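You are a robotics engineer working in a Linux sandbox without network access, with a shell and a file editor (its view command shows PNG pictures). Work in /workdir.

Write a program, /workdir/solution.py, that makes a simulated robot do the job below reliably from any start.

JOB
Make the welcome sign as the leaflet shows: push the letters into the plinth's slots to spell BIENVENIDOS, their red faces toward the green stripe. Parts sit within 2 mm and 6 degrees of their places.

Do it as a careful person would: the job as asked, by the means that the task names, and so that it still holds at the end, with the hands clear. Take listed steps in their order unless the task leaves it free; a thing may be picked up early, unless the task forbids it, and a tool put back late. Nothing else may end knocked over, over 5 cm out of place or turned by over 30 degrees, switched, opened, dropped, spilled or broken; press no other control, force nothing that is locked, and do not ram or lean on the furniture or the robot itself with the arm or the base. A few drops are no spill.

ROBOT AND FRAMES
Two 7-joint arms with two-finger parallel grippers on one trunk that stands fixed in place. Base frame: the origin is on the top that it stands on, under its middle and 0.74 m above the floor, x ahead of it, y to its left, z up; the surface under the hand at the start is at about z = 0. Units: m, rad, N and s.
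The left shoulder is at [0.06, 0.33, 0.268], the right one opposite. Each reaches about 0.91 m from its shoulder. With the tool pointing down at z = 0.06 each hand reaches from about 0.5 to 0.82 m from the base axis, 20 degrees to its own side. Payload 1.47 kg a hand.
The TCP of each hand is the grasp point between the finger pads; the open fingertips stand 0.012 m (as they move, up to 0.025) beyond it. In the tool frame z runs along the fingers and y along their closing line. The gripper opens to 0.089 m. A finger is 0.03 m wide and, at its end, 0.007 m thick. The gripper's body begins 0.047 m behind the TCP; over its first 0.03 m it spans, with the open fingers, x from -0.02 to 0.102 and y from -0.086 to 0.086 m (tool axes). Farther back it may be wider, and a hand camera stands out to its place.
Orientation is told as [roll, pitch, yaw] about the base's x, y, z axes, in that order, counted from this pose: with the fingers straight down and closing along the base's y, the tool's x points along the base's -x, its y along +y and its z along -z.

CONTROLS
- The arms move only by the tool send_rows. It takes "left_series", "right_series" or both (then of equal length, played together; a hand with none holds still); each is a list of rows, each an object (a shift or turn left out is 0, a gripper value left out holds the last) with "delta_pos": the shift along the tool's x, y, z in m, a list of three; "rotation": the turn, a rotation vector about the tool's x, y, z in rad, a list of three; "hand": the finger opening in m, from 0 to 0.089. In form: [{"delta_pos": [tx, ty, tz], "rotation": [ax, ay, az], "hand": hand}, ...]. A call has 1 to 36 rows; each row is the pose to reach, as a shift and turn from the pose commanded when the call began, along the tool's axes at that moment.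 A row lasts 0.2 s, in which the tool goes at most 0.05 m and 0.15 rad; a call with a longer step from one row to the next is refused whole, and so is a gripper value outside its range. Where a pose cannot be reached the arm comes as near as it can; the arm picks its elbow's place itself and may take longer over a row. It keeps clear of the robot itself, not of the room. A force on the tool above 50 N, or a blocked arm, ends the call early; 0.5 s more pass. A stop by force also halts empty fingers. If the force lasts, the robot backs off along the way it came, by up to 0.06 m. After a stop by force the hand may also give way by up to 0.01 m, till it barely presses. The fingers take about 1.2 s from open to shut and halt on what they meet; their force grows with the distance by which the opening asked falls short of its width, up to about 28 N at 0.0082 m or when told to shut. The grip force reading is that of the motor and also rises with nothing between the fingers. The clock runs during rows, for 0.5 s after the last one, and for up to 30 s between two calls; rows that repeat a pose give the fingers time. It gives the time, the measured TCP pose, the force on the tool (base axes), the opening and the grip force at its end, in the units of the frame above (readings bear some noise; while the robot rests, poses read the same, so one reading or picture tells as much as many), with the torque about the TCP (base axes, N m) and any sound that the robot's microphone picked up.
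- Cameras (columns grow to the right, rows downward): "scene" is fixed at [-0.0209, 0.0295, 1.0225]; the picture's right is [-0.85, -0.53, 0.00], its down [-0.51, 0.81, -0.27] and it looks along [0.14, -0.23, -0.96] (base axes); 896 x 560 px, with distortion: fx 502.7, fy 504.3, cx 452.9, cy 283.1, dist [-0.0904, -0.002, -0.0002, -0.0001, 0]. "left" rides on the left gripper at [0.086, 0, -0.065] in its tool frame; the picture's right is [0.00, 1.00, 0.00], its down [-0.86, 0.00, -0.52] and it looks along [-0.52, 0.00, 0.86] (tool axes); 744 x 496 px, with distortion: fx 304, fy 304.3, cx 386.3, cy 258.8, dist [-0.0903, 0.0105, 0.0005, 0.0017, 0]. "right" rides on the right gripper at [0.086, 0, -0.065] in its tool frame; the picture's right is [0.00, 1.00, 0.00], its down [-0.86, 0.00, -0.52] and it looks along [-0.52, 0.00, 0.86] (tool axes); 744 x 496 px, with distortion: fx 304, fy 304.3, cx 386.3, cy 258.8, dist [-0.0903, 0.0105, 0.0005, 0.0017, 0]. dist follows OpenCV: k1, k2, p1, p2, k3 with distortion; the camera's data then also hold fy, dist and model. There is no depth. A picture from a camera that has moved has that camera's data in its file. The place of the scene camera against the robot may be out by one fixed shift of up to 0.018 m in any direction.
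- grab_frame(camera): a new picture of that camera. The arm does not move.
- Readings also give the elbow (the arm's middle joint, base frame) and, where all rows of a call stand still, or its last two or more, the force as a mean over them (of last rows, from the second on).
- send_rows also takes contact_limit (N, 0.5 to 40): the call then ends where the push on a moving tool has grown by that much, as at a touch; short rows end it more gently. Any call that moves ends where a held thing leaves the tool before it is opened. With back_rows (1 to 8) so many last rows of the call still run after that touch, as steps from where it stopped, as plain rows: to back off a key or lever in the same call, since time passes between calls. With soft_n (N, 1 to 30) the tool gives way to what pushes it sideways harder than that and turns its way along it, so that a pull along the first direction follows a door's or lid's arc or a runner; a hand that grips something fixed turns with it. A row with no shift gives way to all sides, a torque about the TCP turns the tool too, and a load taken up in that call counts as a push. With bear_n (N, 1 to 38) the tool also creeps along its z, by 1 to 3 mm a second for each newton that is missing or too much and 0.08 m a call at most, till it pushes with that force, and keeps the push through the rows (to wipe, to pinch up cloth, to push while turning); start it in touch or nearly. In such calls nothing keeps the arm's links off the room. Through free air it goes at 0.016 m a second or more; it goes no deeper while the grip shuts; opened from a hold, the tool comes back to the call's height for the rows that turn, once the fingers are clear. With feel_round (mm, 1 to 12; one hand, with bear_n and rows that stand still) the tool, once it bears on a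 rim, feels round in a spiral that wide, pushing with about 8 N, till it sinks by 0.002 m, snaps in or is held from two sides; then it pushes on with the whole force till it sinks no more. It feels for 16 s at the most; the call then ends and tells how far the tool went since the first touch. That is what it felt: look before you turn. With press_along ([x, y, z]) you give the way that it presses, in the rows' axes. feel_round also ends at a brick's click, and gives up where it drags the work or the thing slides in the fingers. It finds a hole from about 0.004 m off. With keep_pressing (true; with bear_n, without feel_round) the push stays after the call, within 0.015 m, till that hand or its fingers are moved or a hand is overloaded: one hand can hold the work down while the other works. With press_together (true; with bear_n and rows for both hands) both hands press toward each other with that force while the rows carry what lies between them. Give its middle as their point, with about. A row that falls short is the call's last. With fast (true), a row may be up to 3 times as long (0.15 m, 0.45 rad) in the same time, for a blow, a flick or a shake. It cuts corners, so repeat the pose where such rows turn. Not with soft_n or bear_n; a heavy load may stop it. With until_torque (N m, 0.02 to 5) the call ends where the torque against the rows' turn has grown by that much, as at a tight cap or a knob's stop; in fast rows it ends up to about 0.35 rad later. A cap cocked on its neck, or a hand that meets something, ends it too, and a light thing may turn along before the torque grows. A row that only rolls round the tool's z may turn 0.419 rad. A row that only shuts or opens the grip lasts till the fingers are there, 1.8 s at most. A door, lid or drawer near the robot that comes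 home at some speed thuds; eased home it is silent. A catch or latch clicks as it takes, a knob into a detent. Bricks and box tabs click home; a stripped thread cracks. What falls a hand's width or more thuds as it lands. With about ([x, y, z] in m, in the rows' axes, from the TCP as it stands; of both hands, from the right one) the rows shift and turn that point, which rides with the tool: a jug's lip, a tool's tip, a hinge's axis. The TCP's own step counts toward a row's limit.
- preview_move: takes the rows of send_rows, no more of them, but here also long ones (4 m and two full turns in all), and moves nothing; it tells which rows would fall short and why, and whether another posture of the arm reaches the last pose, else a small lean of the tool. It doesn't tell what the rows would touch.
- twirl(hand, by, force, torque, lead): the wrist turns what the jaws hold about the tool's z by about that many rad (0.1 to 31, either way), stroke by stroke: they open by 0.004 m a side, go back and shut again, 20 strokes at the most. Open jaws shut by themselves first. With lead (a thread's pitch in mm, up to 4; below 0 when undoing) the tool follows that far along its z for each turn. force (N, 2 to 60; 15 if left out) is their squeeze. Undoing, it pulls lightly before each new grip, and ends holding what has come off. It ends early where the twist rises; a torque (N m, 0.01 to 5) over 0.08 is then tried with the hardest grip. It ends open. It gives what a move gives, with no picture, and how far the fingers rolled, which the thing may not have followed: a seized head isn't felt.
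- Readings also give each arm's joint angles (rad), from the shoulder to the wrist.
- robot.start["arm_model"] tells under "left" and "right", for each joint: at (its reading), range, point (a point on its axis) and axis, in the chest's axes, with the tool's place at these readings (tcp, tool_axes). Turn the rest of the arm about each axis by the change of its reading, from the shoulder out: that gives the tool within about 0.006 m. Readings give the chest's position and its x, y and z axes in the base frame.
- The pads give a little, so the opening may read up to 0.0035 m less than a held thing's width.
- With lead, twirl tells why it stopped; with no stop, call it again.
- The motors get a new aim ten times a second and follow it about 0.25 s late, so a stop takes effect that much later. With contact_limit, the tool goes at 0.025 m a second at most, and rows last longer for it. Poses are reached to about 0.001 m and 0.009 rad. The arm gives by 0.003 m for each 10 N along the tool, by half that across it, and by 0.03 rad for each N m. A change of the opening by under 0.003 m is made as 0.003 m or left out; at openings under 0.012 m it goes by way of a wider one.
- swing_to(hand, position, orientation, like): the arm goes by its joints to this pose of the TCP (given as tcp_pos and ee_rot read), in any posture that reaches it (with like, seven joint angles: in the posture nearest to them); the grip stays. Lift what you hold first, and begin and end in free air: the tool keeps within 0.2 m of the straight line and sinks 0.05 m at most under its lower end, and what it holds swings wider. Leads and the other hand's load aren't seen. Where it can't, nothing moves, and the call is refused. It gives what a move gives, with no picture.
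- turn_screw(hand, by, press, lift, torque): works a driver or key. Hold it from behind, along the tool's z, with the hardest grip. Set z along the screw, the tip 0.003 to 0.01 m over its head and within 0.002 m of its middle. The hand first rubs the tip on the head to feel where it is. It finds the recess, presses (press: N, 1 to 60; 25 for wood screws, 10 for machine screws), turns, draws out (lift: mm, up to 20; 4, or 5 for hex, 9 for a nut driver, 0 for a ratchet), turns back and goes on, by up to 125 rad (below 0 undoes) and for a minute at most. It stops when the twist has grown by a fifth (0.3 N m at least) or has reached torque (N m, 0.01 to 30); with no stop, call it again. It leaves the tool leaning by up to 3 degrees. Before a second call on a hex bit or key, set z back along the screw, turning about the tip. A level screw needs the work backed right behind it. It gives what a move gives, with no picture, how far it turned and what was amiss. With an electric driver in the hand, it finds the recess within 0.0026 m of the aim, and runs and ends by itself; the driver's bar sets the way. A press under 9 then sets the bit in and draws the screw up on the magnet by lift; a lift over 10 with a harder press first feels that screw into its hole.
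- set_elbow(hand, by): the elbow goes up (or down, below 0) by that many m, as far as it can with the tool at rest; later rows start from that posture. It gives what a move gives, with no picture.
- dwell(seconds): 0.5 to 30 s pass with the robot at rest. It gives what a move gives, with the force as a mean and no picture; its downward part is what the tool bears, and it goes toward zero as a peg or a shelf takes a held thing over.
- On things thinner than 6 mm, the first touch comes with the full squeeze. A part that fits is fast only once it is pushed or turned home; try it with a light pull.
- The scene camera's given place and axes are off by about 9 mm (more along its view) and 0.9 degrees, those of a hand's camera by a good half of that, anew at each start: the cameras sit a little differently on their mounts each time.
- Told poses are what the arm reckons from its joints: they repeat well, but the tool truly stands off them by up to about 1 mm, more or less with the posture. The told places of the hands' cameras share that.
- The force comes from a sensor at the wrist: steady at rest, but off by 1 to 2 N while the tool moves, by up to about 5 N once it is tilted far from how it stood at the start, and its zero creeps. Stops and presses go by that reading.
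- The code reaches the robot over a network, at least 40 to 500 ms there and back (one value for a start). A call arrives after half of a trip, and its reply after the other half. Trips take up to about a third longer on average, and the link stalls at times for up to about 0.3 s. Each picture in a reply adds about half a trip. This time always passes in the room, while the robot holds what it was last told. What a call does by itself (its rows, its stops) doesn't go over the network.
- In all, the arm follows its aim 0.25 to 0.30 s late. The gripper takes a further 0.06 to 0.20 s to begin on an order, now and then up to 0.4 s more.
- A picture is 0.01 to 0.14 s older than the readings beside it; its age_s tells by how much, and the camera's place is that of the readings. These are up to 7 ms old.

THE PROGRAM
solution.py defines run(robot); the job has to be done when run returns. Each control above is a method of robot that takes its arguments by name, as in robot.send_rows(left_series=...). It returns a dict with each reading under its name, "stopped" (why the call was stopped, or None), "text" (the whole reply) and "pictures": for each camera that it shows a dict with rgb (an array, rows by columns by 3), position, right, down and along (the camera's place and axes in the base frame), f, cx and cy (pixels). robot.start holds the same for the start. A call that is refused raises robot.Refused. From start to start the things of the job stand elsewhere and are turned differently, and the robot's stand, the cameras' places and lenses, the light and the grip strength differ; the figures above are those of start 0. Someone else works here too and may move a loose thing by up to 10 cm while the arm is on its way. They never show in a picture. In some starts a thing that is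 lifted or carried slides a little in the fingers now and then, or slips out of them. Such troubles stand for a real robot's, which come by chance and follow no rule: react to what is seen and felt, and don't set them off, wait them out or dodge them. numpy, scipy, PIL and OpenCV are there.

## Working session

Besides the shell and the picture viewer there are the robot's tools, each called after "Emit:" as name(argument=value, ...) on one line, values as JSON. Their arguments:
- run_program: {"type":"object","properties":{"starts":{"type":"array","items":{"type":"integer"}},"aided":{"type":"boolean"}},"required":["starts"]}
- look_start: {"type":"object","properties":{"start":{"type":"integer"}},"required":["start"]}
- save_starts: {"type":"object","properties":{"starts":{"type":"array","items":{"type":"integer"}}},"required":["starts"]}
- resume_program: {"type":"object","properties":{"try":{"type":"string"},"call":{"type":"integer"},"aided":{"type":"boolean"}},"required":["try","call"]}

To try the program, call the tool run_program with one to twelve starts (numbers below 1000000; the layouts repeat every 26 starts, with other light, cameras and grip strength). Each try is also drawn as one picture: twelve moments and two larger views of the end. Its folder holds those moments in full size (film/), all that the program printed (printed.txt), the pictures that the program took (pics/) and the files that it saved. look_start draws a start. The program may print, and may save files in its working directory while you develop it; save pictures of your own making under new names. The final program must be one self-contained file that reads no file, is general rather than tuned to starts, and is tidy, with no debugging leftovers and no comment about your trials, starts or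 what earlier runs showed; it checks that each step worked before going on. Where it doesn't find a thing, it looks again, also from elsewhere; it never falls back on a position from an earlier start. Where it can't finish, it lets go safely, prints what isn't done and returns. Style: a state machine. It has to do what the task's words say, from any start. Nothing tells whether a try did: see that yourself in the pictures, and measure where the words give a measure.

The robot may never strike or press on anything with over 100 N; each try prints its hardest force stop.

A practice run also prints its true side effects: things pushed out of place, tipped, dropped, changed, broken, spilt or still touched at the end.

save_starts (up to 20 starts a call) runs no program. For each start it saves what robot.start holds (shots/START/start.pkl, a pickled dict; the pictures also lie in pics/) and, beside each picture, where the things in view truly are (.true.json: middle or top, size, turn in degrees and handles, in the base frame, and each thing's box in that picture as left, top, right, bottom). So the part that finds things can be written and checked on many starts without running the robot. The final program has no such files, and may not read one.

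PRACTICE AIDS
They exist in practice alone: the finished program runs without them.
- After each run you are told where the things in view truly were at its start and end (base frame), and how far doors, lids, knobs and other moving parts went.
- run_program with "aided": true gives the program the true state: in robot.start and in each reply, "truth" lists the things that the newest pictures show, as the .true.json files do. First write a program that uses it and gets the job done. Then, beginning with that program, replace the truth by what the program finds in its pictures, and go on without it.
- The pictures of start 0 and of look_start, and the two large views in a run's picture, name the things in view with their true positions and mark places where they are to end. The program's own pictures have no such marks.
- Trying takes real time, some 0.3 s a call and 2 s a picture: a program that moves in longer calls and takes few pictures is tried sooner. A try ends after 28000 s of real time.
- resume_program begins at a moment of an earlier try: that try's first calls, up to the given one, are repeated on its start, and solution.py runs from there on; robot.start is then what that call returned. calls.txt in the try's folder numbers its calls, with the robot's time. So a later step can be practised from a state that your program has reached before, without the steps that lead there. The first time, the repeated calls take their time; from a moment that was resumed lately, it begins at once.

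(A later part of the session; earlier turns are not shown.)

```bash
cd /workdir/dev; cat src/a_head.py src/b_kin.py src/c_plan.py
```

```text
"""Builds the BIENVENIDOS sign: takes the letters from their racks and pushes them into the plinth.

Units are m, rad and N.  A pose is a 4 x 4 matrix in the robot's base frame.
"""
from collections import namedtuple
from enum import Enum, auto

import cv2
import numpy as np
from scipy.optimize import least_squares, linear_sum_assignment
from scipy.sparse.csgraph import dijkstra
from scipy.spatial.transform import Rotation

HANDS = ("left", "right")
UP = np.array([0.0, 0.0, 1.0])


# ---------------------------------------------------------------------------------------------
# Poses
# ---------------------------------------------------------------------------------------------

TOOL_DOWN = np.diag([-1.0, 1.0, -1.0])


def pose(shift=(0, 0, 0), turn=(0, 0, 0)):
    """The pose with this shift and this rotation vector."""
    result = np.eye(4)
    result[:3, :3] = cv2.Rodrigues(np.array(turn, float))[0]
    result[:3, 3] = shift
    return result


def tool_pose(position, angles):
    """The pose of a tool that is told as a position and roll, pitch and yaw."""
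    result = pose(position)
    result[:3, :3] = Rotation.from_euler("xyz", angles).as_matrix() @ TOOL_DOWN
    return result


def shifted(frame, shift):
    return pose(shift) @ frame


def raised(frame, height):
    return shifted(frame, height * UP)


def inverse(frame):
    return np.linalg.inv(frame)


def apply(frame, points):
    return np.asarray(points, float) @ frame[:3, :3].T + frame[:3, 3]


def turn_of(frame):
    return Rotation.from_matrix(frame[:3, :3]).as_rotvec()


def apart(first, second):
    """The distance and the angle between two poses."""
    step = inverse(first) @ second
    return np.linalg.norm(step[:3, 3]), np.linalg.norm(turn_of(step))


def unit(vectors):
    return vectors / (np.linalg.norm(vectors, axis=-1, keepdims=True) + 1e-12)


def dot(first, second):
    return np.einsum("...i,...i->...", first, second)


def wrap(angle):
    return (angle + np.pi) % (2 * np.pi) - np.pi


# ---------------------------------------------------------------------------------------------
# The arms' kinematics and shape.  The left arm is the mirror image of the right one.
# ---------------------------------------------------------------------------------------------

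SHOULDER = np.array([0.06, -0.33, 0.268])
MIRROR = np.diag([1.0, -1.0, 1.0, 1.0])
UPPER_ARM = (0.0525, 0.293)
FOREARM = (0.0775, 0.3425)
WRIST = (0.076, 0.097)
FLANGE_TO_TCP = 0.15
JOINT_LOW = np.array([-3.054, -2.024, -3.054, 0.45, -3.054, -1.658, -3.054])
JOINT_HIGH = np.array([3.054, 2.059, 3.054, 3.159, 3.054, 3.106, 3.054])
LINKS = [pose(shift, (quarters * np.pi / 2, 0, 0)) for shift, quarters in (
    ((0, 0, SHOULDER[2]), 0), ((0, 0, 0), -1), ((0, -UPPER_ARM[1], 0), 1), ((UPPER_ARM[0], 0, 0), 1),
    ((FOREARM[0], -FOREARM[1], 0), 1), ((0, 0, 0), 1), ((*WRIST, 0), -1))]
TOOL = 8

# Capsules: the link's number, two points in the link's frame, the radius.
CAPSULES = np.array([
    (0, 0, 0, 0, 0, 0, 0.16, 0.046),
    (1, 0, 0, -0.11, 0, 0, 0, 0.046),
    (1, 0, -0.012, 0, 0, 0.04, 0, 0.048),
    (2, 0, 0, 0.07, 0, -0.125, 0.07, 0.048),
    (2, 0, -0.125, 0.07, 0, -0.125, 0, 0.048),
    (2, 0, -0.125, 0, 0, -0.19, 0, 0.044),
    (3, 0, 0, -0.1, 0.0525, 0, 0, 0.044),
    (3, 0.0525, 0.015, 0, 0.0525, -0.04, 0, 0.044),
    (4, 0, 0, 0.06, 0.0775, -0.085, 0.06, 0.04),
    (4, 0.0775, -0.085, 0.06, 0.0775, -0.085, 0, 0.042),
    (4, 0.0775, -0.085, 0, 0.0775, -0.16, 0, 0.04),
    (5, 0, 0, -0.17, 0, 0.055, -0.09, 0.033),
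    (5, 0, 0.055, -0.09, 0, 0.055, 0, 0.033),
    (6, 0, 0, 0, 0.076, -0.01, 0, 0.04),
    (6, 0.076, -0.01, 0, 0.076, 0.07, 0, 0.04),
    (TOOL, 0, 0, -0.15, 0, 0, -0.08, 0.04),
    (TOOL, 0, -0.015, -0.08, 0, 0.015, -0.08, 0.038),
    (TOOL, 0.086, 0, -0.072, 0.04, 0, -0.125, 0.022),
    (TOOL, 0, 0, -0.03, 0, 0, 0.035, 0.035)])
CAPSULE_LINK = CAPSULES[:, 0].astype(int)
CAPSULE_RADIUS = CAPSULES[:, 7]
MOVING = slice(3, None)
OWN_PAIRS = np.array([(i, j) for i, a in enumerate(CAPSULE_LINK) for j, b in enumerate(CAPSULE_LINK)
                      if a <= 3 and b >= 5 and b - a >= 3]).T
# The mast between the arms: foot, plate, pole and head.
MAST = np.array([
    (0, 0, 0, 0, 0, 0.06, 0.05),
    (0.05, 0, 0.1, -0.07, 0, 0.1, 0.03),
    (0, 0, 0.1, -0.12, 0, 0.7, 0.022),
    (-0.1, 0, 0.78, -0.11, 0, 0.78, 0.09)])


def link_frames(hand, joints):
    """The poses of base, links and tool, for each row of joint angles."""
    angles = np.array(joints, float).reshape(-1, 7)
    angles[:, 3] = np.pi - angles[:, 3]
    spins = np.tile(np.eye(4), (len(angles), 7, 1, 1))
    spins[..., 0, 0] = spins[..., 1, 1] = np.cos(angles)
    spins[..., 1, 0] = np.sin(angles)
    spins[..., 0, 1] = -spins[..., 1, 0]
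    frames = np.empty((len(angles), TOOL + 1, 4, 4))
    frames[:, 0] = pose(SHOULDER * (1, 1, 0))
    for joint, link in enumerate(LINKS):
        frames[:, joint + 1] = frames[:, joint] @ link @ spins[:, joint]
    frames[:, TOOL] = frames[:, TOOL - 1] @ pose(FLANGE_TO_TCP * UP)
    if hand == "left":
        frames = MIRROR @ frames
        frames[:, TOOL] = frames[:, TOOL] @ MIRROR
    return frames


def tool_at(hand, joints):
    return link_frames(hand, joints)[0, TOOL]


def postures(hand, tool, count=90):
    """Joint angles that put the tool at this pose, sampled over the last joint."""
    if hand == "left":
        tool = MIRROR @ tool @ MIRROR
    q7 = np.linspace(JOINT_LOW[6], JOINT_HIGH[6], count)
    x6 = np.outer(np.cos(q7), tool[:3, 0]) - np.outer(np.sin(q7), tool[:3, 1])
    z6 = np.cross(x6, tool[:3, 2])
    wrist = tool[:3, 3] - (FLANGE_TO_TCP + WRIST[1]) * tool[:3, 2] - WRIST[0] * x6 - SHOULDER
    reach, outward = np.linalg.norm(wrist, axis=1), unit(wrist)
    upper, fore = np.hypot(*UPPER_ARM), np.hypot(*FOREARM)
    with np.errstate(invalid="ignore", divide="ignore"):
        bend = np.arccos((upper ** 2 + fore ** 2 - reach ** 2) / (2 * upper * fore))
        bend = (bend - np.arctan2(*UPPER_ARM) - np.arctan2(*FOREARM))[:, None]
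        sin, cos = np.sin(bend), np.cos(bend)
        ahead = (UPPER_ARM[0] + FOREARM[0] * cos + FOREARM[1] * sin) / reach[:, None]
        above = (UPPER_ARM[1] + FOREARM[0] * sin - FOREARM[1] * cos) / reach[:, None]
        slant = dot(z6, outward)[:, None]
        across = z6 - slant * outward
        swivel = np.arccos((cos * above - sin * ahead) * slant
                           / ((sin * above + cos * ahead) * np.sqrt(1 - slant ** 2)))
    found = []
    for side in (1, -1):
        spoke = np.cos(swivel) * unit(across) + side * np.sin(swivel) * np.cross(outward, unit(across))
        x3, z3 = ahead * outward + above * spoke, above * outward - ahead * spoke
        y3 = np.cross(z3, x3)
        x4, z5 = cos * x3 + sin * z3, sin * x3 - cos * z3
        x5 = np.cross(z5, z6)
        q1, q2 = np.arctan2(z3[:, 1], z3[:, 0]), np.arccos(np.clip(z3[:, 2], -1, 1))
        q3 = np.arctan2(y3[:, 2], -x3[:, 2])
        rest = (np.pi - bend[:, 0], np.arctan2(-dot(x5, y3), dot(x5, x4)),
                np.arctan2(dot(x6, z5), dot(x6, x5)), q7)
        found.append(np.column_stack((q1, q2, q3, *rest)))
        found.append(np.column_stack((wrap(q1 + np.pi), -q2, wrap(q3 + np.pi), *rest)))
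    found = np.concatenate(found)
    return found[((found > JOINT_LOW) & (found < JOINT_HIGH)).all(axis=1)]


def follow(hand, joints, tool, steps=6):
    """The joint angles that each given posture comes to when its tool goes straight to a pose (or each to its own)."""
    joints = np.array(joints, float).reshape(-1, 7)
    senses = np.array([1, 1, 1, -1, 1, 1, 1])[:, None] * (-1 if hand == "left" else 1)
    for share in [1 / left for left in range(steps, 0, -1)] + [1, 1]:
        frames = link_frames(hand, joints)
        axes, tips = frames[:, 1:TOOL, :3, 2] * senses, frames[:, TOOL, :3, 3]
        rates = np.concatenate((np.cross(axes, tips[:, None] - frames[:, 1:TOOL, :3, 3]), axes), axis=2)
        turns = Rotation.from_matrix(tool[..., :3, :3] @ frames[:, TOOL, :3, :3].transpose(0, 2, 1))
        error = np.concatenate((tool[..., :3, 3] - tips, turns.as_rotvec()), axis=1)
        weights = np.linalg.solve(rates.transpose(0, 2, 1) @ rates + 1e-5 * np.eye(6), error[..., None])
        joints = joints + share * (rates @ weights)[..., 0]
    return joints


def capsule_ends(frames):
    links = frames[:, CAPSULE_LINK]
    return [np.einsum("ncij,cj->nci", links[..., :3, :3], CAPSULES[:, i:i + 3]) + links[..., :3, 3]
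            for i in (1, 4)]


def segment_distance(a, b, c, d):
    """The distance between the segments from a to b and from c to d."""
    u, v, w = b - a, d - c, a - c
    uu, uv, vv, uw, vw = dot(u, u), dot(u, v), dot(v, v), dot(u, w), dot(v, w)
    s = np.clip((uv * vw - vv * uw) / (uu * vv - uv * uv + 1e-12), 0, 1)
    t = np.clip((uv * s + vw) / vv, 0, 1)
    s = np.clip((uv * t - uw) / uu, 0, 1)
    return np.linalg.norm(w + s[..., None] * u - t[..., None] * v, axis=-1)


# ---------------------------------------------------------------------------------------------
# Planning
# ---------------------------------------------------------------------------------------------

ROBOT_MARGIN = 0.02             # what the arm's controller keeps between parts of the robot
AMPLE = 0.022                   # more clearance than this is no better
WORK_HEIGHT = 0.1               # letters on the plinth stand no higher
EASEL_HEIGHT = 0.28
EASEL_SLOPE = np.radians(55)
REACH_AHEAD = 0.55              # the arms stay within the bench's depth ...
REACH_ASIDE = 0.73              # ... and this far to either side


class Space:
    """What the arms have to keep clear of.

    The work lies below WORK_HEIGHT.  Ahead of it, from easel_foot on, room is left for the leaflet
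    on its easel, and outside of the left shoulder for whatever else stands on the bench.
    """

    def __init__(self):
        self.easel_foot = 0.27
        self.rng = np.random.default_rng(0)

    def room_clearance(self, points):
        x, y, z = np.moveaxis(points, -1, 0)
        slope = z * np.cos(EASEL_SLOPE) - (x - self.easel_foot) * np.sin(EASEL_SLOPE)
        easel = np.maximum(slope, z - EASEL_HEIGHT)
        neighbours = np.maximum(0.42 - y, z - 0.2)
        return np.minimum.reduce((z - WORK_HEIGHT, easel, neighbours, REACH_AHEAD - x, REACH_ASIDE - abs(y)))

    def clearance(self, hand, joints, other=None, working=False):
        """The least clearance of each posture.

        other is the other arm's posture, or None to count its column alone.  A working hand has its
        fingers down among the parts.
        """
        joints = np.reshape(joints, (-1, 7))
        a, b = capsule_ends(link_frames(hand, joints))
        i, j = OWN_PAIRS
        own = segment_distance(a[:, i], b[:, i], a[:, j], b[:, j]) - CAPSULE_RADIUS[i] - CAPSULE_RADIUS[j]
        c, d = capsule_ends(link_frames(other_hand(hand), np.zeros(7) if other is None else other))
        fixed = np.column_stack((c[0], d[0], CAPSULE_RADIUS))
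        if other is None:
            fixed = np.vstack((fixed[:2], fixed[1] + (0, 0, 0.1, 0, 0, 0, 0.014)))
        fixed = np.vstack((fixed, MAST))
        a, b, radius = a[:, MOVING], b[:, MOVING], CAPSULE_RADIUS[MOVING]
        robot = segment_distance(a[:, :, None], b[:, :, None], fixed[:, :3], fixed[:, 3:6]) - fixed[:, 6]
        robot = np.minimum(own.min(axis=1), (robot.min(axis=2) - radius).min(axis=1)) - ROBOT_MARGIN
        room = np.minimum(self.room_clearance(a), self.room_clearance(b)) - radius
        if working:
            room = room[:, :-1] + 0.01
        joint_ends = 0.12 * np.minimum(joints - JOINT_LOW, JOINT_HIGH - joints).min(axis=1)
        return np.minimum.reduce((robot, room.min(axis=1), joint_ends))

    def working_postures(self, hand, hover, low, other):
        """The postures at hover from which the tool can go straight to low, and their clearances."""
        tops = postures(hand, hover)
        tops = tops[self.clearance(hand, tops, other, True) > 0]
        if not len(tops):
            return tops, np.zeros(0)
        bottoms = follow(hand, tops, low)
        clearances = np.min([self.clearance(hand, tops + share * (bottoms - tops), other, True)
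                             for share in (0, 0.5, 1)], axis=0)
        missed = np.linalg.norm(link_frames(hand, bottoms)[:, TOOL, :3, 3] - low[:3, 3], axis=1)
        good = (clearances > 0) & (missed < 0.001) & (abs(bottoms - tops).max(axis=1) < 0.9)
        return tops[good], clearances[good]

    def swings(self, hand, starts, ends, other, samples):
        """The least clearance and the cost of each straight way in joint space from starts to ends.

        A way is cheap if the joints turn little and the tool stays low, upright and over the bench.
        """
        starts, ends = np.broadcast_arrays(np.reshape(starts, (-1, 7)), np.reshape(ends, (-1, 7)))
        shares = np.linspace(0, 1, samples + 2)
        joints = starts[:, None] + shares[:, None] * (ends - starts)[:, None]
        tools = link_frames(hand, joints)[:, TOOL].reshape(len(starts), -1, 4, 4)
        tips = tools[..., :3, 3]
        first, last = tips[:, :1], tips[:, -1:]
        stray = segment_distance(tips, tips + 1e-6, first, last + 1e-6).max(axis=1)
        sink = np.minimum(first, last)[:, 0, 2] - tips[..., 2].min(axis=1)
        clearances = np.minimum(0.18 - stray, 0.06 - sink * 1.5)
        usable = clearances > 0
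        if usable.any():
            inner = self.clearance(hand, joints[usable, 1:-1], other).reshape(-1, samples)
            clearances[usable] = np.minimum(clearances[usable], inner.min(axis=1))
        x, y, z = np.moveaxis(tips, -1, 0)
        astray = sum(np.maximum(beyond, 0) for beyond in (z - 0.2, 0.13 - x, x - self.easel_foot, abs(y) - 0.55))
        spans = abs(ends - starts)
        effort = 0.5 + spans.max(axis=1) + 0.1 * spans.sum(axis=1)
        return clearances, effort * (1 + (12 * astray + 2 * (1 + tools[..., 2, 2])).mean(axis=1))

    def route(self, hand, start, goal, other):
        """The postures to swing through from start to goal, the goal included; or None."""
        wanted = min(0.016, *(self.clearance(hand, (start, goal), other) - 0.004))
        (clearance,), (cost,) = self.swings(hand, start, goal, other, 30)
        if clearance > wanted and cost < 3 + abs(goal - start).max():
            return [goal]
        for count in (70, 140, 280):
            nodes = np.vstack((start, goal, self.via_postures(hand, start, goal, other, count)))
            i, j = np.triu_indices(len(nodes), 1)
            tried = (abs(nodes[i] - nodes[j]).max(axis=1) < 2.4) | (i < 2)
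            i, j = i[tried], j[tried]
            graph = np.zeros((len(nodes), len(nodes)))
            for part in np.array_split(np.arange(len(i)), len(i) // 500 + 1):
                clearances, costs = self.swings(hand, nodes[i[part]], nodes[j[part]], other, 3)
                graph[i[part], j[part]] = costs * (clearances > wanted)
            while True:
                onward = dijkstra(graph, directed=False, indices=1, return_predecessors=True)[1]
                if onward[0] < 0:
                    break
                way = [0]
                while way[-1] != 1:
                    way.append(onward[way[-1]])
                way = np.array(way)
                blocked = self.swings(hand, nodes[way[:-1]], nodes[way[1:]], other, 24)[0] <= wanted
                if not blocked.any():
                    return list(nodes[way[1:]])
                graph[way[:-1][blocked], way[1:][blocked]] = graph[way[1:][blocked], way[:-1][blocked]] = 0
        return None

    def via_postures(self, hand, start, goal, other, count):
        """Clear postures from about the way between two others, most of them low and upright."""
        rng, draws = self.rng, count * 40
        shares = np.clip(rng.uniform(-0.2, 1.2, (draws, 1)) + rng.normal(0, 0.2, (draws, 7)), 0, 1)
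        spread = rng.uniform(0.1, 0.2 + count / 250, (draws, 1))
        vias = start + shares * (goal - start) + rng.normal(0, spread, shares.shape)
        low = vias[:count * 10]
        tools = link_frames(hand, low)[:, TOOL]
        righting = np.cross(tools[:, :3, 2], -UP) * rng.uniform(0.7, 1.1, (len(low), 1))
        tools[:, :3, :3] = Rotation.from_rotvec(righting).as_matrix() @ tools[:, :3, :3]
        tools[:, 0, 3] = np.clip(tools[:, 0, 3], 0.15, self.easel_foot + 0.02)
        tools[:, 2, 3] = rng.uniform(0.195, 0.26, len(low))
        groups = []
        for group, share in ((follow(hand, low, tools, 3), 0.6), (vias[count * 10:], 0.4)):
            group = np.clip(group, JOINT_LOW + 0.2, JOINT_HIGH - 0.2)
            group = group[link_frames(hand, group)[:, TOOL, 2, 2] < 0][:count * 8]
            groups.append(group[self.clearance(hand, group, other) > 0.02][:int(count * share)])
        return np.vstack(groups)


def detour(first, second):
    """How much clearance it is worth to be spared the way between two postures."""
    spans = abs(first - second)
    wrist_flips = first[..., 5] * second[..., 5] < 0
    return 0.002 * spans.max(axis=-1) + 0.0006 * spans.sum(axis=-1) + 0.006 * wrist_flips


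def other_hand(hand):
    return HANDS[1 - HANDS.index(hand)]
```

```bash
cd /workdir/dev; cat src/d_vision.py src/e_plinth.py
```

```text
# ---------------------------------------------------------------------------------------------
# Pictures and edge fitting
# ---------------------------------------------------------------------------------------------

class Picture:
    """One camera picture, balanced to a white bench, with the camera's geometry.

    mount is the camera's true pose against its told one.
    """

    def __init__(self, data, mount=np.eye(4)):
        axes = np.column_stack((data["right"], data["down"], data["along"]))
        self.told = pose(data["position"], Rotation.from_matrix(axes).as_rotvec())
        self.mount = mount
        self.focal = np.array([data["f"], data.get("fy", data["f"])])
        self.centre = np.array([data["cx"], data["cy"]])
        self.distortion = np.array(data.get("dist", np.zeros(5)), float)
        rgb = np.asarray(data["rgb"], np.float32)
        self.size = np.array(rgb.shape[1::-1])
        some = rgb[::6, ::6].reshape(-1, 3)
        bright = some[(some[:, 2] >= np.percentile(some[:, 2], 80)) & (some.max(axis=1) < 253)]
        self.rgb = rgb / np.maximum(np.median(bright if len(bright) else some, axis=0), 1)

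    @property
    def frame(self):
        return self.told @ self.mount

    def pixels(self, points):
        """Where points, given in the camera's frame, show in the picture; far outside if they do not."""
        depth = np.maximum(points[..., 2], 1e-3)
        x, y = points[..., 0] / depth, points[..., 1] / depth
        square = np.minimum(x * x + y * y, 3.0)
        k1, k2, p1, p2, k3 = self.distortion
        scale = 1 + square * (k1 + square * (k2 + square * k3))
        inside = square < 3.0
        u = x * scale + inside * (2 * p1 * x * y + p2 * (square + 2 * x * x))
        v = y * scale + inside * (2 * p2 * x * y + p1 * (square + 2 * y * y))
        return np.clip(np.stack((u, v), axis=-1) * self.focal + self.centre, -2e4, 2e4)

    def project(self, points):
        return self.pixels(apply(inverse(self.frame), points))

    def shows(self, pixels, border=2):
        return ((pixels > border) & (pixels < self.size - 1 - border)).all(axis=-1)

    def rays(self, pixels):
        """The directions, in the base frame, in which these pixels look."""
        matrix = np.array([[self.focal[0], 0, self.centre[0]], [0, self.focal[1], self.centre[1]], [0, 0, 1]])
        flat = cv2.undistortPoints(np.array(pixels, float).reshape(-1, 1, 2), matrix, self.distortion)[:, 0]
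        return unit(np.column_stack((flat, np.ones(len(flat)))) @ self.frame[:3, :3].T)

    def on_level(self, pixels, height):
        """The points at this height that the pixels show."""
        rays, eye = self.rays(pixels), self.frame[:3, 3]
        return eye + rays * ((height - eye[2]) / np.minimum(rays[:, 2], -1e-3))[:, None]

    def colours(self, pixels):
        """The colours at these pixels; black outside of the picture."""
        flat = pixels.reshape(-1, 2).astype(np.float32)
        padded = np.vstack((flat, np.zeros((-len(flat) % 256, 2), np.float32))).reshape(-1, 256, 2)
        found = cv2.remap(self.rgb, padded, None, cv2.INTER_LINEAR).reshape(-1, 3)
        return found[:len(flat)].reshape(*pixels.shape[:-1], 3)

    def colours_at(self, points):
        return self.colours(self.project(points))


def is_tan(rgb):
    r, g, b = np.moveaxis(rgb, -1, 0)
    return (r > 0.22) & (g > 0.66 * r) & (g < 0.98 * r) & (b < 0.68 * r)


def is_dark(rgb):
    return rgb.max(axis=-1) < 0.45


def is_green(rgb):
    r, g, b = np.moveaxis(rgb, -1, 0)
    return (g > 1.2 * r + 0.02) & (g > 1.1 * b)


def redness(rgb):
    """About 0 for grey, tan and dark brown, about 1 for the letters' red."""
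    r, g, b = np.moveaxis(rgb, -1, 0)
    return (r - 1.3 * g) / (0.55 * r + 0.03)


def is_red(rgb):
    return (redness(rgb) > 0.5) & (rgb[..., 0] > 0.12)


# Points on a thing's edges, in its own frame: where they are, the way along the edge, the way across
# it from the marked side to the other, and the weights of red, green and blue that fall across it.
Edges = namedtuple("Edges", "points along across weights")
RED_CHANNEL = (1, 0, 0)
WARMTH = (1, 0, -1)


def line_edges(corners, weights, spacing, trim=0.001):
    """Edges along a counter-clockwise outline in the plane z = 0, marked on its inside."""
    corners = np.array(corners, float)
    points, along = [], []
    for start, end in zip(corners, np.roll(corners, -1, axis=0)):
        length = np.linalg.norm(end - start) - 2 * trim
        count = int(np.ceil(length / spacing))
        for share in (np.arange(count) + 0.5) / max(count, 1):
            points.append((*(start + unit(end - start) * (trim + share * length)), 0))
            along.append((*unit(end - start), 0))
    return Edges(np.array(points), np.array(along), np.cross(along, UP), np.tile(weights, (len(points), 1)))


def join_edges(parts):
    return Edges(*(np.concatenate(columns) for columns in zip(*parts)))


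def rectangle(x, y, length, width):
    return [(x + a * length / 2, y + b * width / 2) for a, b in ((-1, -1), (1, -1), (1, 1), (-1, 1))]


Matches = namedtuple("Matches", "points pixels normals")


def match_edges(picture, seen_from, edges, reach, marked):
    """Finds a thing's edges within reach pixels of where they are expected.

    seen_from is the thing's pose in the camera's frame; marked tells the colour on the marked side.
    """
    pixels, ahead, outside = (picture.pixels(apply(seen_from, edges.points + 1e-4 * way))
                              for way in (0, edges.along, edges.across))
    tangents = unit(ahead - pixels)
    normals = tangents[:, ::-1] * (1, -1)
    normals *= np.sign(dot(normals, outside - pixels))[:, None]
    keep = picture.shows(pixels, reach + 4)
    if not keep.any():
        return Matches(np.zeros((0, 3)), np.zeros((0, 2)), np.zeros((0, 2)))
    pixels, tangents, normals = pixels[keep], tangents[keep], normals[keep]
    offsets = np.arange(-reach - 3, reach + 3.01, 0.5)
    lines = pixels[:, None] + offsets[:, None] * normals[:, None]
    profiles = sum(picture.colours(lines + side * tangents[:, None]) for side in (-0.8, 0, 0.8)) / 3
    values = dot(profiles, edges.weights[keep][:, None])
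    falls = cv2.GaussianBlur(values[:, :-2] - values[:, 2:], (7, 1), 1.2)
    rows = np.arange(len(falls))
    favoured = falls * (1 - 0.4 * (offsets[1:-1] / (reach + 1)) ** 2)
    peak = favoured[:, 5:-5].argmax(axis=1) + 5
    peak = peak + (falls[rows, peak + 1] > falls[rows, peak]) - (falls[rows, peak - 1] > falls[rows, peak])
    before, top, after = (falls[rows, peak + step] for step in (-1, 0, 1))
    shift = offsets[peak + 1] + 0.25 * (before - after) / np.minimum(before - 2 * top + after, -1e-9)
    good = (top >= before) & (top >= after) & (top > 0.02) & marked(profiles[rows, peak - 3])
    return Matches(edges.points[keep][good], (pixels + shift[:, None] * normals)[good], normals[good])


def misses(picture, seen_from, matches):
    return dot(picture.pixels(apply(seen_from, matches.points)) - matches.pixels, matches.normals)


Sighting = namedtuple("Sighting", "picture edges marked")


def fit(sightings, poses_for, spreads, reaches):
    """The unknowns that best lay the edges of each sighting onto its picture.

    poses_for(unknowns) gives the pose of each sighted thing in its camera's frame.  The unknowns are
    expected within their spreads of zero.  Also returns the edge points that agree, for each sighting.
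    """
    spreads = np.array(spreads, float)
    scaled = np.zeros(len(spreads))
    for reach in reaches:
        matched = [match_edges(s.picture, seen_from, s.edges, reach, s.marked)
                   for s, seen_from in zip(sightings, poses_for(scaled * spreads))]

        def errors(values):
            return np.concatenate([misses(s.picture, seen_from, matches) for s, seen_from, matches
                                   in zip(sightings, poses_for(values * spreads), matched)])

        now = errors(scaled)
        slopes = np.column_stack([(errors(scaled + step) - now) / 1e-3 for step in 1e-3 * np.eye(len(scaled))])
        for width in np.geomspace(reach, max(reach / 5, 0.5), 6):
            weights = 1 / (1 + (now / width) ** 2) ** 2
            normal = slopes.T @ (weights[:, None] * slopes) + np.eye(len(scaled))
            scaled = scaled - np.linalg.solve(normal, slopes.T @ (weights * now) + scaled)
            now = errors(scaled)
    agreeing = [matches.points[abs(misses(s.picture, seen_from, matches)) < 0.8]
                for s, seen_from, matches in zip(sightings, poses_for(scaled * spreads), matched)]
    return scaled * spreads, agreeing


def nudge(values):
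    return pose(values[:3], values[3:6])


def slid(frame, values):
    """The frame, shifted along its x and y and turned about its z."""
    return frame @ pose((values[0], values[1], 0), (0, 0, values[2]))


# ---------------------------------------------------------------------------------------------
# The plinth.  Its frame lies in the middle of its top, x in reading direction, y away from the stripe.
# ---------------------------------------------------------------------------------------------

WORD = "BIENVENIDOS"
PLINTH_LENGTH, PLINTH_WIDTH, PLINTH_HEIGHT = 0.445, 0.09, 0.038
SLOT_X = np.array([-186.7, -153.2, -121.3, -81.7, -38.6, 1.8, 41.4, 76.1, 109.3, 148.7, 187.5]) / 1000
SLOT_LENGTH, SLOT_WIDTH = 0.014, 0.009
STRIPE_Y, STRIPE_LENGTH, STRIPE_WIDTH = -0.034, 0.405, 0.0058
ARM_ERROR = (0.0005,) * 3 + (0.0012,) * 3
FINGER_WIDTH, FINGER_THICKNESS = 0.03, 0.007
FINGERTIP = 0.0225              # beyond the TCP, with the fingers half open
MOUNT_ERROR = (0.006,) * 3 + (0.012,) * 3


def plinth_edges(filled=0):
    """The edges on the plinth's top, without the first slots if these are filled."""
    outline = line_edges(rectangle(0, 0, PLINTH_LENGTH, PLINTH_WIDTH), WARMTH, 0.005, 0.008)
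    stripe = rectangle(0, STRIPE_Y, STRIPE_LENGTH, STRIPE_WIDTH)
    slots = [rectangle(x, 0, SLOT_LENGTH, SLOT_WIDTH) for x in SLOT_X[filled:]]
    return join_edges([outline, line_edges(stripe[::-1], RED_CHANNEL, 0.005, 0.0015)]
                      + [line_edges(slot[::-1], RED_CHANNEL, 0.0025, 0.0015) for slot in slots])


def plinth_likeness(pictures, plinths, filled):
    """How well the pictures bear out each of these poses of the plinth, and how much of it they show."""
    run = np.arange(-0.2, 0.201, 0.008)
    lengthwise = [(x, y) for x in np.linspace(-0.219, 0.219, 56) for y in (-0.022, 0.02, 0.04)]
    between = [(x + side * 0.011, 0) for x in SLOT_X[filled:] for side in (-1, 1)]
    beyond = [(x, y) for x in (-0.226, 0.226) for y in np.linspace(-0.04, 0.04, 9)]
    holes = [(x + side * 0.004, 0) for x in SLOT_X[filled:] for side in (-1, 1)]
    groups = ((lengthwise + between, is_tan, 1), ([(x, STRIPE_Y) for x in run], is_green, 3),
              (beyond, is_tan, -3), ([(x, -0.05) for x in run], is_tan, -1))
    total = np.zeros(len(plinths))
    for picture in pictures:
        def colours(flat):
            points = np.column_stack((np.reshape(flat, (-1, 2)), np.zeros((len(flat), 1)), np.ones(len(flat))))
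            return picture.colours_at(np.einsum("nij,kj->nki", plinths[:, :3], points))

        for flat, test, weight in groups:
            total += weight * test(colours(flat)).sum(axis=1)
        if holes:
            rims = colours(between)
            total += 3 * (is_tan(rims) & (colours(holes)[..., 0] < 0.75 * rims[..., 0])).sum(axis=1)
    return total


def guess_plinth(pictures, filled=0):
    """The plinth's pose to within a few mm, from its green stripe; None if the pictures do not show it."""
    step = 0.002
    grid = np.stack(np.meshgrid(np.arange(0, 0.6, step), np.arange(-0.75, 0.55, step), [PLINTH_HEIGHT],
                                indexing="ij"), axis=-1)[:, :, 0]
    guesses = []
    for picture in pictures:
        green = is_green(picture.colours_at(grid)).astype(np.uint8)
        count, labels = cv2.connectedComponents(cv2.dilate(green, np.ones((3, 3))))
        sizes = np.bincount(labels[green > 0], minlength=count)
        for label in np.argsort(-sizes)[:5]:
            points = grid[(labels == label) & (green > 0)]
            if len(points) < 40:
                continue
            middle = points.mean(axis=0)
            spread, axes = np.linalg.svd(points - middle, full_matrices=False)[1:]
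            if spread[1] / np.sqrt(len(points)) > 0.004 or spread[0] < 4 * spread[1]:
                continue
            for sense in (1, -1):
                line = pose(middle, np.arctan2(sense * axes[0, 1], sense * axes[0, 0]) * UP)
                guesses += [line @ pose((x, -STRIPE_Y, 0)) for x in np.arange(-0.2, 0.2, step)]
    if not guesses:
        return None
    scores = plinth_likeness(pictures, np.array(guesses), filled)
    return guesses[scores.argmax()] if scores.max() > 120 else None


def level(frame, height):
    """The frame, set level at this height."""
    return pose((*frame[:2, 3], height), np.arctan2(frame[1, 0], frame[0, 0]) * UP)


def fit_plinth(picture, plinth, filled):
    """The plinth's pose as this picture shows it near the given one; None unless its edges bear that out."""
    def poses_for(values):
        return [inverse(picture.frame @ nudge(values[3:])) @ slid(plinth, values)]

    sighting = Sighting(picture, plinth_edges(filled), is_tan)
    values, (agreeing,) = fit([sighting], poses_for, (0.02, 0.02, 0.05) + ARM_ERROR, (6, 3, 2))
    crosswise = (abs(abs(agreeing[:, 0]) - PLINTH_LENGTH / 2) < 1e-4) | (abs(agreeing[:, 1]) < 0.004)
    NOTE("fit_plinth", len(agreeing), crosswise.sum(), values[:3])
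    return slid(plinth, values) if len(agreeing) > 50 and crosswise.sum() > 8 else None


def fingertip_edges(gap):
    """The outer edges and the ends of the half-open fingertips on the camera's side, in the tool's frame."""
    outer = gap / 2 + FINGER_THICKNESS
    rows = []
    for side in (-1, 1):
        rows += [((side * outer, FINGERTIP - back), (0, 1), (side, 0)) for back in np.linspace(0.001, 0.011, 11)]
        rows += [((side * (outer - inward), FINGERTIP), (1, 0), (0, 1)) for inward in np.linspace(0.001, 0.004, 7)]
    points, along, across = (np.insert(np.array(column, float), 0, 0, axis=1) for column in zip(*rows))
    return Edges(points + (FINGER_WIDTH / 2, 0, 0), along, across, np.tile(-np.array(RED_CHANNEL), (len(rows), 1)))


def calibrate(pictures, tools, gap, plinth, filled):
    """A hand camera's mount and the plinth's pose, from pictures of the plinth and the fingertips.

    The pictures are taken from several sides, at these poses of the tool.  Returns None unless each of
    them bears the result out.
    """
    def attempt(guess, mount, sightings, reaches):
        def poses_for(values):
            placed = raised(slid(guess, values), values[3])
            cameras = [picture.told @ mount @ nudge(values[4:]) for picture in pictures]
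            return ([inverse(camera @ nudge(values[10 + 6 * k:])) @ placed for k, camera in enumerate(cameras)]
                    + [inverse(camera) @ tool for camera, tool in zip(cameras, tools)])

        spreads = (0.02, 0.02, 0.05, 0.001) + MOUNT_ERROR + ARM_ERROR * len(pictures)
        values, agreeing = fit(sightings, poses_for, spreads, reaches)
        NOTE("calibrate", *map(len, agreeing))
        return min(map(len, agreeing[:len(pictures)])), slid(guess, values), mount @ nudge(values[4:])

    plinths = [Sighting(picture, plinth_edges(filled), is_tan) for picture in pictures]
    fingers = [Sighting(picture, fingertip_edges(gap), is_dark) for picture in pictures]
    guesses = [plinth] + [guess_plinth([picture], filled) for picture in pictures]
    rough = max((attempt(guess, np.eye(4), plinths, (14, 10, 6, 3, 2)) for guess in guesses if guess is not None),
                key=lambda result: result[0])
    support, plinth, mount = attempt(*rough[1:], plinths + fingers, (7, 4, 2))
    return (mount, plinth) if support > 120 else None
```

```bash
cd /workdir/dev; cat src/f1_letters.py src/f2_racks.py src/f3_hold.py
```

```text
# ---------------------------------------------------------------------------------------------
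# The letters.  A letter's frame lies under the middle of its foot bar, x in reading direction,
# y away from the red face, z up.
# ---------------------------------------------------------------------------------------------

THICKNESS, LETTER_HEIGHT = 0.009, 0.061
TAB_WIDTH, TAB_LENGTH = 0.014, 0.012
FOOT_GAP = 0.0005               # between a seated letter's foot bar and the top it stands in
RED = (1, -1, 0)

# The red faces in mm, as x, z, x, z, ...: the outline counter-clockwise, then the holes clockwise.
FACES = {
    "B": [(-17.4, 0, 17.4, 0, 17.4, 5, 8.5, 5, 13.5, 8, 16.5, 13, 17.4, 19, 17, 26, 15.5, 30.5, 12, 34, 15, 37.5,
           16.3, 43, 16.3, 51, 14.5, 56, 10.5, 59.7, 4, 61, -17.4, 61),
          (-3.6, 28.5, 0, 28.5, 3, 26.5, 3.6, 22, 3, 18, 0, 16, -3.6, 16),
          (-3.6, 49.8, 0, 49.8, 2.6, 47.5, 2.6, 41, 0, 39, -3.6, 39)],
    "D": [(-17.2, 0, 17.2, 0, 17.2, 5, 8.5, 5, 13.5, 9, 16.3, 15, 17.2, 22, 17.2, 44, 16, 52, 13, 57, 8.5, 60,
           3, 61, -17.2, 61),
          (-3.3, 50.3, 0, 50.3, 2.5, 48.5, 3.3, 45, 3.3, 21, 2.5, 17.5, 0, 15.7, -3.3, 15.7)],
    "E": [(-15.9, 0, 15.9, 0, 15.9, 15.5, -2, 15.5, -2, 28, 8.5, 28, 8.5, 39, -2, 39, -2, 50.3, 15, 50.3, 15, 61,
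           -15.9, 61)],
    "I": [(-11, 0, 11, 0, 11, 5, 6.9, 5, 6.9, 61, -6.9, 61, -6.9, 5, -11, 5)],
    "N": [(-18.6, 0, 18.6, 0, 18.6, 61, 4.7, 61, 4.7, 30, -3.7, 61, -18.6, 61), (-5, 35, 3.5, 5, -5, 5)],
    "O": [(-17.2, 0, 17.2, 0, 17.2, 5, 8.5, 5, 13.5, 9, 16.3, 15, 17.2, 22, 17.2, 43, 16.2, 51, 13, 57, 7.5, 60.3,
           0, 61.3, -7.5, 60.3, -13, 57, -16.2, 51, -17.2, 43, -17.2, 22, -16.3, 15, -13.5, 9, -8.5, 5, -17.2, 5),
          (-3.5, 47, -1.8, 50.3, 1.8, 50.3, 3.5, 47, 3.5, 18, 1.8, 15, -1.8, 15, -3.5, 18)],
    "S": [(-16.6, 0, 16.6, 0, 16.6, 5, 8.5, 5, 13, 8.5, 15.7, 13, 16.6, 19, 15.5, 26, 11.5, 32, 5, 37.5, -1, 42,
           -3, 46, -2.5, 49.5, 0, 50.8, 2.3, 49, 3, 43.5, 15.8, 43.5, 15.3, 51, 12.5, 57, 7, 60.3, 0, 61.3,
           -7, 60.3, -12.5, 57, -15.8, 51.5, -16.6, 46, -15, 39.5, -11, 34, -4, 28.7, 1.5, 24, 3.2, 19.5, 2.5, 16.5,
           0, 15, -2.7, 16.5, -3.5, 22.8, -16.3, 22.8, -16, 15, -13.5, 9, -8.5, 5, -16.6, 5)],
    "V": [(-19.4, 0, 19.4, 0, 19.4, 5, 7.8, 5, 19.4, 61, 5.3, 61, 0.3, 26, -4.9, 61, -19.4, 61, -7.8, 5, -19.4, 5)]}
TAB = np.array([(-7, 0), (-7, -10.5), (-5.5, -12), (5.5, -12), (7, -10.5), (7, 0)]) / 1000
FACE_GRID = np.array([(x, z) for x in np.arange(-0.022, 0.0221, 0.002) for z in np.arange(-0.003, 0.0651, 0.002)])
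FRONT, BACK = -1, 1


def on_side(flat, side):
    """Points given by their x and z, on the front (red) or back (tan) side of a letter."""
    return np.insert(np.asarray(flat, float), 1, side * THICKNESS / 2, axis=-1)


class Glyph:
    """The shape of one kind of letter."""

    def __init__(self, name):
        self.name = name
        self.loops = [np.reshape(loop, (-1, 2)) / 1000 for loop in FACES[name]]
        self.half_width = self.loops[0][:, 0].max()
        self.rim = np.vstack((self.loops[0], TAB))
        self.cover = np.clip(0.5 + self.depth_inside(FACE_GRID) / 0.002, 0, 1)

    def depth_inside(self, flat):
        """How far each point lies inside of the red face's outline."""
        depths = np.array([[cv2.pointPolygonTest(loop.astype(np.float32) * 1000, tuple(point * 1000), True)
                            for point in flat] for loop in self.loops]) / 1000
        depths[1:] *= -1
        return depths.min(axis=0)

    def edges(self, side):
        flat = join_edges([line_edges(loop, RED if side == FRONT else WARMTH, 0.002, 0.0007) for loop in self.loops])
        upright = np.array([[1, 0, 0], [0, 0, 1], [0, -1, 0]])
        return Edges(on_side(flat.points[:, :2], side), flat.along @ upright, flat.across @ upright, flat.weights)


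GLYPHS = {name: Glyph(name) for name in FACES}


def face_likeness(picture, places, glyphs, side=FRONT):
    """How like each glyph (columns) the picture is at each place of a letter (rows), from -1 to 1."""
    points = on_side(FACE_GRID, side) @ places[:, :3, :3].transpose(0, 2, 1) + places[:, None, :3, 3]
    rgb = picture.colours_at(points)
    paint = (rgb @ RED) * is_red(rgb) if side == FRONT else (rgb @ WARMTH) * is_tan(rgb)
    paint = np.clip(paint / np.maximum(0.7 * np.percentile(paint, 80, axis=1, keepdims=True), 0.06), 0, 1)
    covers = np.array([glyph.cover for glyph in glyphs])
    return unit(paint - paint.mean(axis=1, keepdims=True)) @ unit(covers - covers.mean(axis=1, keepdims=True)).T


def facing(picture, places, side=FRONT):
    """The cosine of the angle at which the camera sees that side of a letter at each place."""
    middles = places[..., :3, 3] + places[..., :3, 2] * LETTER_HEIGHT / 2
    return side * dot(unit(picture.frame[:3, 3] - middles), places[..., :3, 1])


# ---------------------------------------------------------------------------------------------
# The racks.  A rack's frame lies in the middle of its top, with its slots along x.
# ---------------------------------------------------------------------------------------------

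RACK_LENGTH, RACK_WIDTH, RACK_HEIGHT = 0.115, 0.164, 0.018
RACK_SLOTS = [(x, y) for x in (-0.03, 0.03) for y in (-0.06, 0, 0.06)]
HALF_TURN = pose(turn=np.pi * UP)


def is_rack_grey(rgb):
    r, g, b = np.moveaxis(rgb, -1, 0)
    return (b > 0.92 * r) & (b < 1.5 * r) & (g > 0.92 * r) & (g < 1.1 * b) & (b > 0.12) & (b < 0.8)


def guess_racks(picture):
    """The poses, to within a few mm, of the grey plates with red or tan letters that the picture shows."""
    step, half = 0.002, 60
    grid = np.stack(np.meshgrid(np.arange(-0.15, 0.65, step), np.arange(-0.85, 0.6, step), [RACK_HEIGHT],
                                indexing="ij"), axis=-1)[:, :, 0]
    rgb = cv2.blur(picture.colours_at(grid), (2, 2))
    shade = rgb[..., 2] / np.maximum(cv2.morphologyEx(rgb[..., 2], cv2.MORPH_CLOSE, np.ones((75, 75))), 0.3)
    grey, bench = is_rack_grey(rgb) & (shade < 0.66), shade > 0.72
    around = np.stack(np.meshgrid(*[np.arange(-half, half + 1) * step] * 2, indexing="ij"), axis=-1)
    yaws, scores = np.radians(np.arange(0, 180, 3)), []
    for yaw in yaws:
        local = around @ pose(turn=yaw * UP)[:2, :2]
        outside = (abs(local) - (RACK_LENGTH / 2, RACK_WIDTH / 2)).max(axis=-1)
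        kernel = ((outside < 0) * 2.0 - (outside < 0.012)).astype(np.float32)
        scores.append(cv2.filter2D(grey.astype(np.float32) - bench, -1, kernel) / (outside < 0).sum())
    best, turns, found = np.max(scores, axis=0), np.argmax(scores, axis=0), []
    while best.max() > 0.45:
        index = np.unravel_index(best.argmax(), best.shape)
        distances = np.linalg.norm(grid - grid[index], axis=-1)
        if is_red(rgb[distances < 0.14]).sum() > 30:
            found.append(pose(grid[index], yaws[turns[index]] * UP))
        best[distances < 0.15] = 0
    return found


def rack_edges(picture, rack):
    """The rim of a rack's top: darker side walls show beyond it toward the camera, the bench elsewhere."""
    edges = line_edges(rectangle(0, 0, RACK_LENGTH, RACK_WIDTH), (0, 0, 1), 0.003, 0.008)
    eye = apply(inverse(rack), picture.frame[:3, 3])
    wall = dot(unit(eye - edges.points), edges.across)
    clear = (wall > 0.2) | (wall < -0.02)
    return Edges(*(column[clear] for column in edges._replace(weights=edges.weights * np.sign(wall)[:, None])))


def fit_rack(pictures, rack, reaches=(6, 3, 2)):
    """A rack's pose as these pictures show it, and how many points of its rim bear that out."""
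    def poses_for(values):
        return [inverse(picture.frame @ nudge(values[3 + 6 * k:])) @ slid(rack, values)
                for k, picture in enumerate(pictures)]

    sightings = [Sighting(picture, rack_edges(picture, rack), is_rack_grey) for picture in pictures]
    values, agreeing = fit(sightings, poses_for, (0.01, 0.01, 0.05) + ARM_ERROR * len(pictures), reaches)
    return slid(rack, values), sum(map(len, agreeing))


def seat(top, x, y=0.0):
    """The pose of a letter that is home in the slot at this point of a plinth's or rack's top."""
    return top @ pose((x, y, FOOT_GAP))


Reading = namedtuple("Reading", "place likeness")


def read_slot(pictures, place):
    """The pose of the letter that the pictures show in a slot, and how like each glyph it is."""
    leeway = np.array([pose((x, y, 0)) for x in (-0.0012, 0, 0.0012) for y in (-0.0008, 0, 0.0008)])
    box = [(x, 0, z) for x in (-0.02, 0.02) for z in (0, LETTER_HEIGHT)]
    readings = []
    for turned in (place, place @ HALF_TURN):
        total, weights = np.zeros(len(GLYPHS)), 1e-9
        for picture in pictures:
            cosine = facing(picture, turned)
            if cosine > 0.15 and picture.shows(picture.project(apply(turned, box))).all():
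                likeness = face_likeness(picture, turned @ leeway, GLYPHS.values()).max(axis=0)
                weight = (cosine * max(likeness.max(), 0) ** 3 / apart(picture.frame, place)[0]) ** 2
                total, weights = total + weight * likeness, weights + weight
        readings.append(Reading(turned, total / weights))
    return max(readings, key=lambda reading: reading.likeness.max())


Letter = namedtuple("Letter", "glyph place")


def spell(readings, wanted):
    """The letters that the readings give for the wanted ones, each reading used once."""
    kinds = [list(GLYPHS).index(name) for name in wanted]
    likeness = np.reshape([reading.likeness for reading in readings], (-1, len(GLYPHS)))
    fitting = likeness[:, kinds] * (likeness[:, kinds] > likeness.max(axis=1, keepdims=True) - 0.015)
    return [Letter(GLYPHS[wanted[column]], readings[row].place)
            for row, column in zip(*linear_sum_assignment(-fitting)) if fitting[row, column] > 0.7]


# ---------------------------------------------------------------------------------------------
# A letter in the fingers.  Its hold is its pose in the tool's frame.  It is gripped from above by its
# faces, with the hand's camera ahead of it in reading direction.
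# ---------------------------------------------------------------------------------------------

GRIP_HEIGHT = 0.051             # of the TCP over the letter's foot
SLIDE_SPREADS = np.array([0.002, 0.005, 0.1])


def usual_hold(glyph):
    """A narrow letter is gripped off its middle, so that the fingers miss the letter before it."""
    ahead = max(FINGER_WIDTH / 2 + 0.0005 - glyph.half_width, 0)
    return inverse(pose((ahead, 0, GRIP_HEIGHT), (np.pi, 0, 0)))


def slipped(hold, slide):
    """The hold after a slide between the pads: along the tool's x, along its z and about its y."""
    return pose((slide[0], 0, slide[1]), (0, slide[2], 0)) @ hold


def slide_between(before, after):
    step = after @ inverse(before)
    return np.array([step[0, 3], step[2, 3], turn_of(step)[1]])


def rim_bearings(eye, hold, glyph):
    """The angles under which the hand's camera, at eye in the tool's frame, sees a held letter's corners."""
    x, _, z = (apply(hold, on_side(glyph.rim, 0)) - eye).T
    return np.arctan2(z, -x), np.hypot(x, z)


def outline_spread(picture, tool, hold, glyph):
    """How far, in rad, a held letter's dark outline reaches beyond what is expected, at its top and at its foot.

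    A dark background can only make that more; where no end of the outline shows, it is infinite.
    """
    eye = apply(inverse(tool), picture.frame[:3, 3])
    corners, distances = rim_bearings(eye, hold, glyph)
    beyond = np.arange(-0.15, 0.1, 0.0008)
    spread = np.full(2, np.inf)
    for end, (sense, corner) in enumerate(((-1, corners.argmin()), (1, corners.argmax()))):
        scan = corners[corner] + sense * beyond
        arc = eye[::2] + distances[corner] * np.column_stack((-np.cos(scan), np.sin(scan)))
        light = np.mean([picture.colours_at(apply(tool, on_side(arc, side)))[:, :2] for side in (-0.3, 0, 0.3)],
                        axis=(0, 2))
        lit = np.flatnonzero(np.minimum(light[:-12], light[12:]) > 0.24)
        if len(lit) and 12 <= lit[0] < len(light) - 16:
            edge = slice(lit[0] - 12, lit[0] + 16)
            rising = np.maximum.accumulate(light[edge])
            spread[end] = np.interp((rising[0] + rising[-1]) / 2, rising, beyond[edge])
    return spread


def estimate_hold(hold, glyph, eye, spread, touch=None):
    """The hold that explains the outline's spread and, if given, the tool's pose as the tab touched the plinth."""
    def outline(slide):
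        corners = rim_bearings(eye, slipped(hold, slide), glyph)[0]
        return np.array([-corners.min(), corners.max()])

    def errors(slide):
        seen = (outline(slide) - outline(np.zeros(3)) - spread)[np.isfinite(spread)] / 0.003
        if touch is None:
            return np.concatenate((seen, slide / SLIDE_SPREADS))
        lowest = apply(touch @ slipped(hold, slide), on_side(glyph.rim, 0))[:, 2].min()
        return np.concatenate((seen, slide / SLIDE_SPREADS, [(lowest - PLINTH_HEIGHT) / 0.0004]))

    return slipped(hold, least_squares(errors, np.zeros(3), x_scale=SLIDE_SPREADS).x)
```

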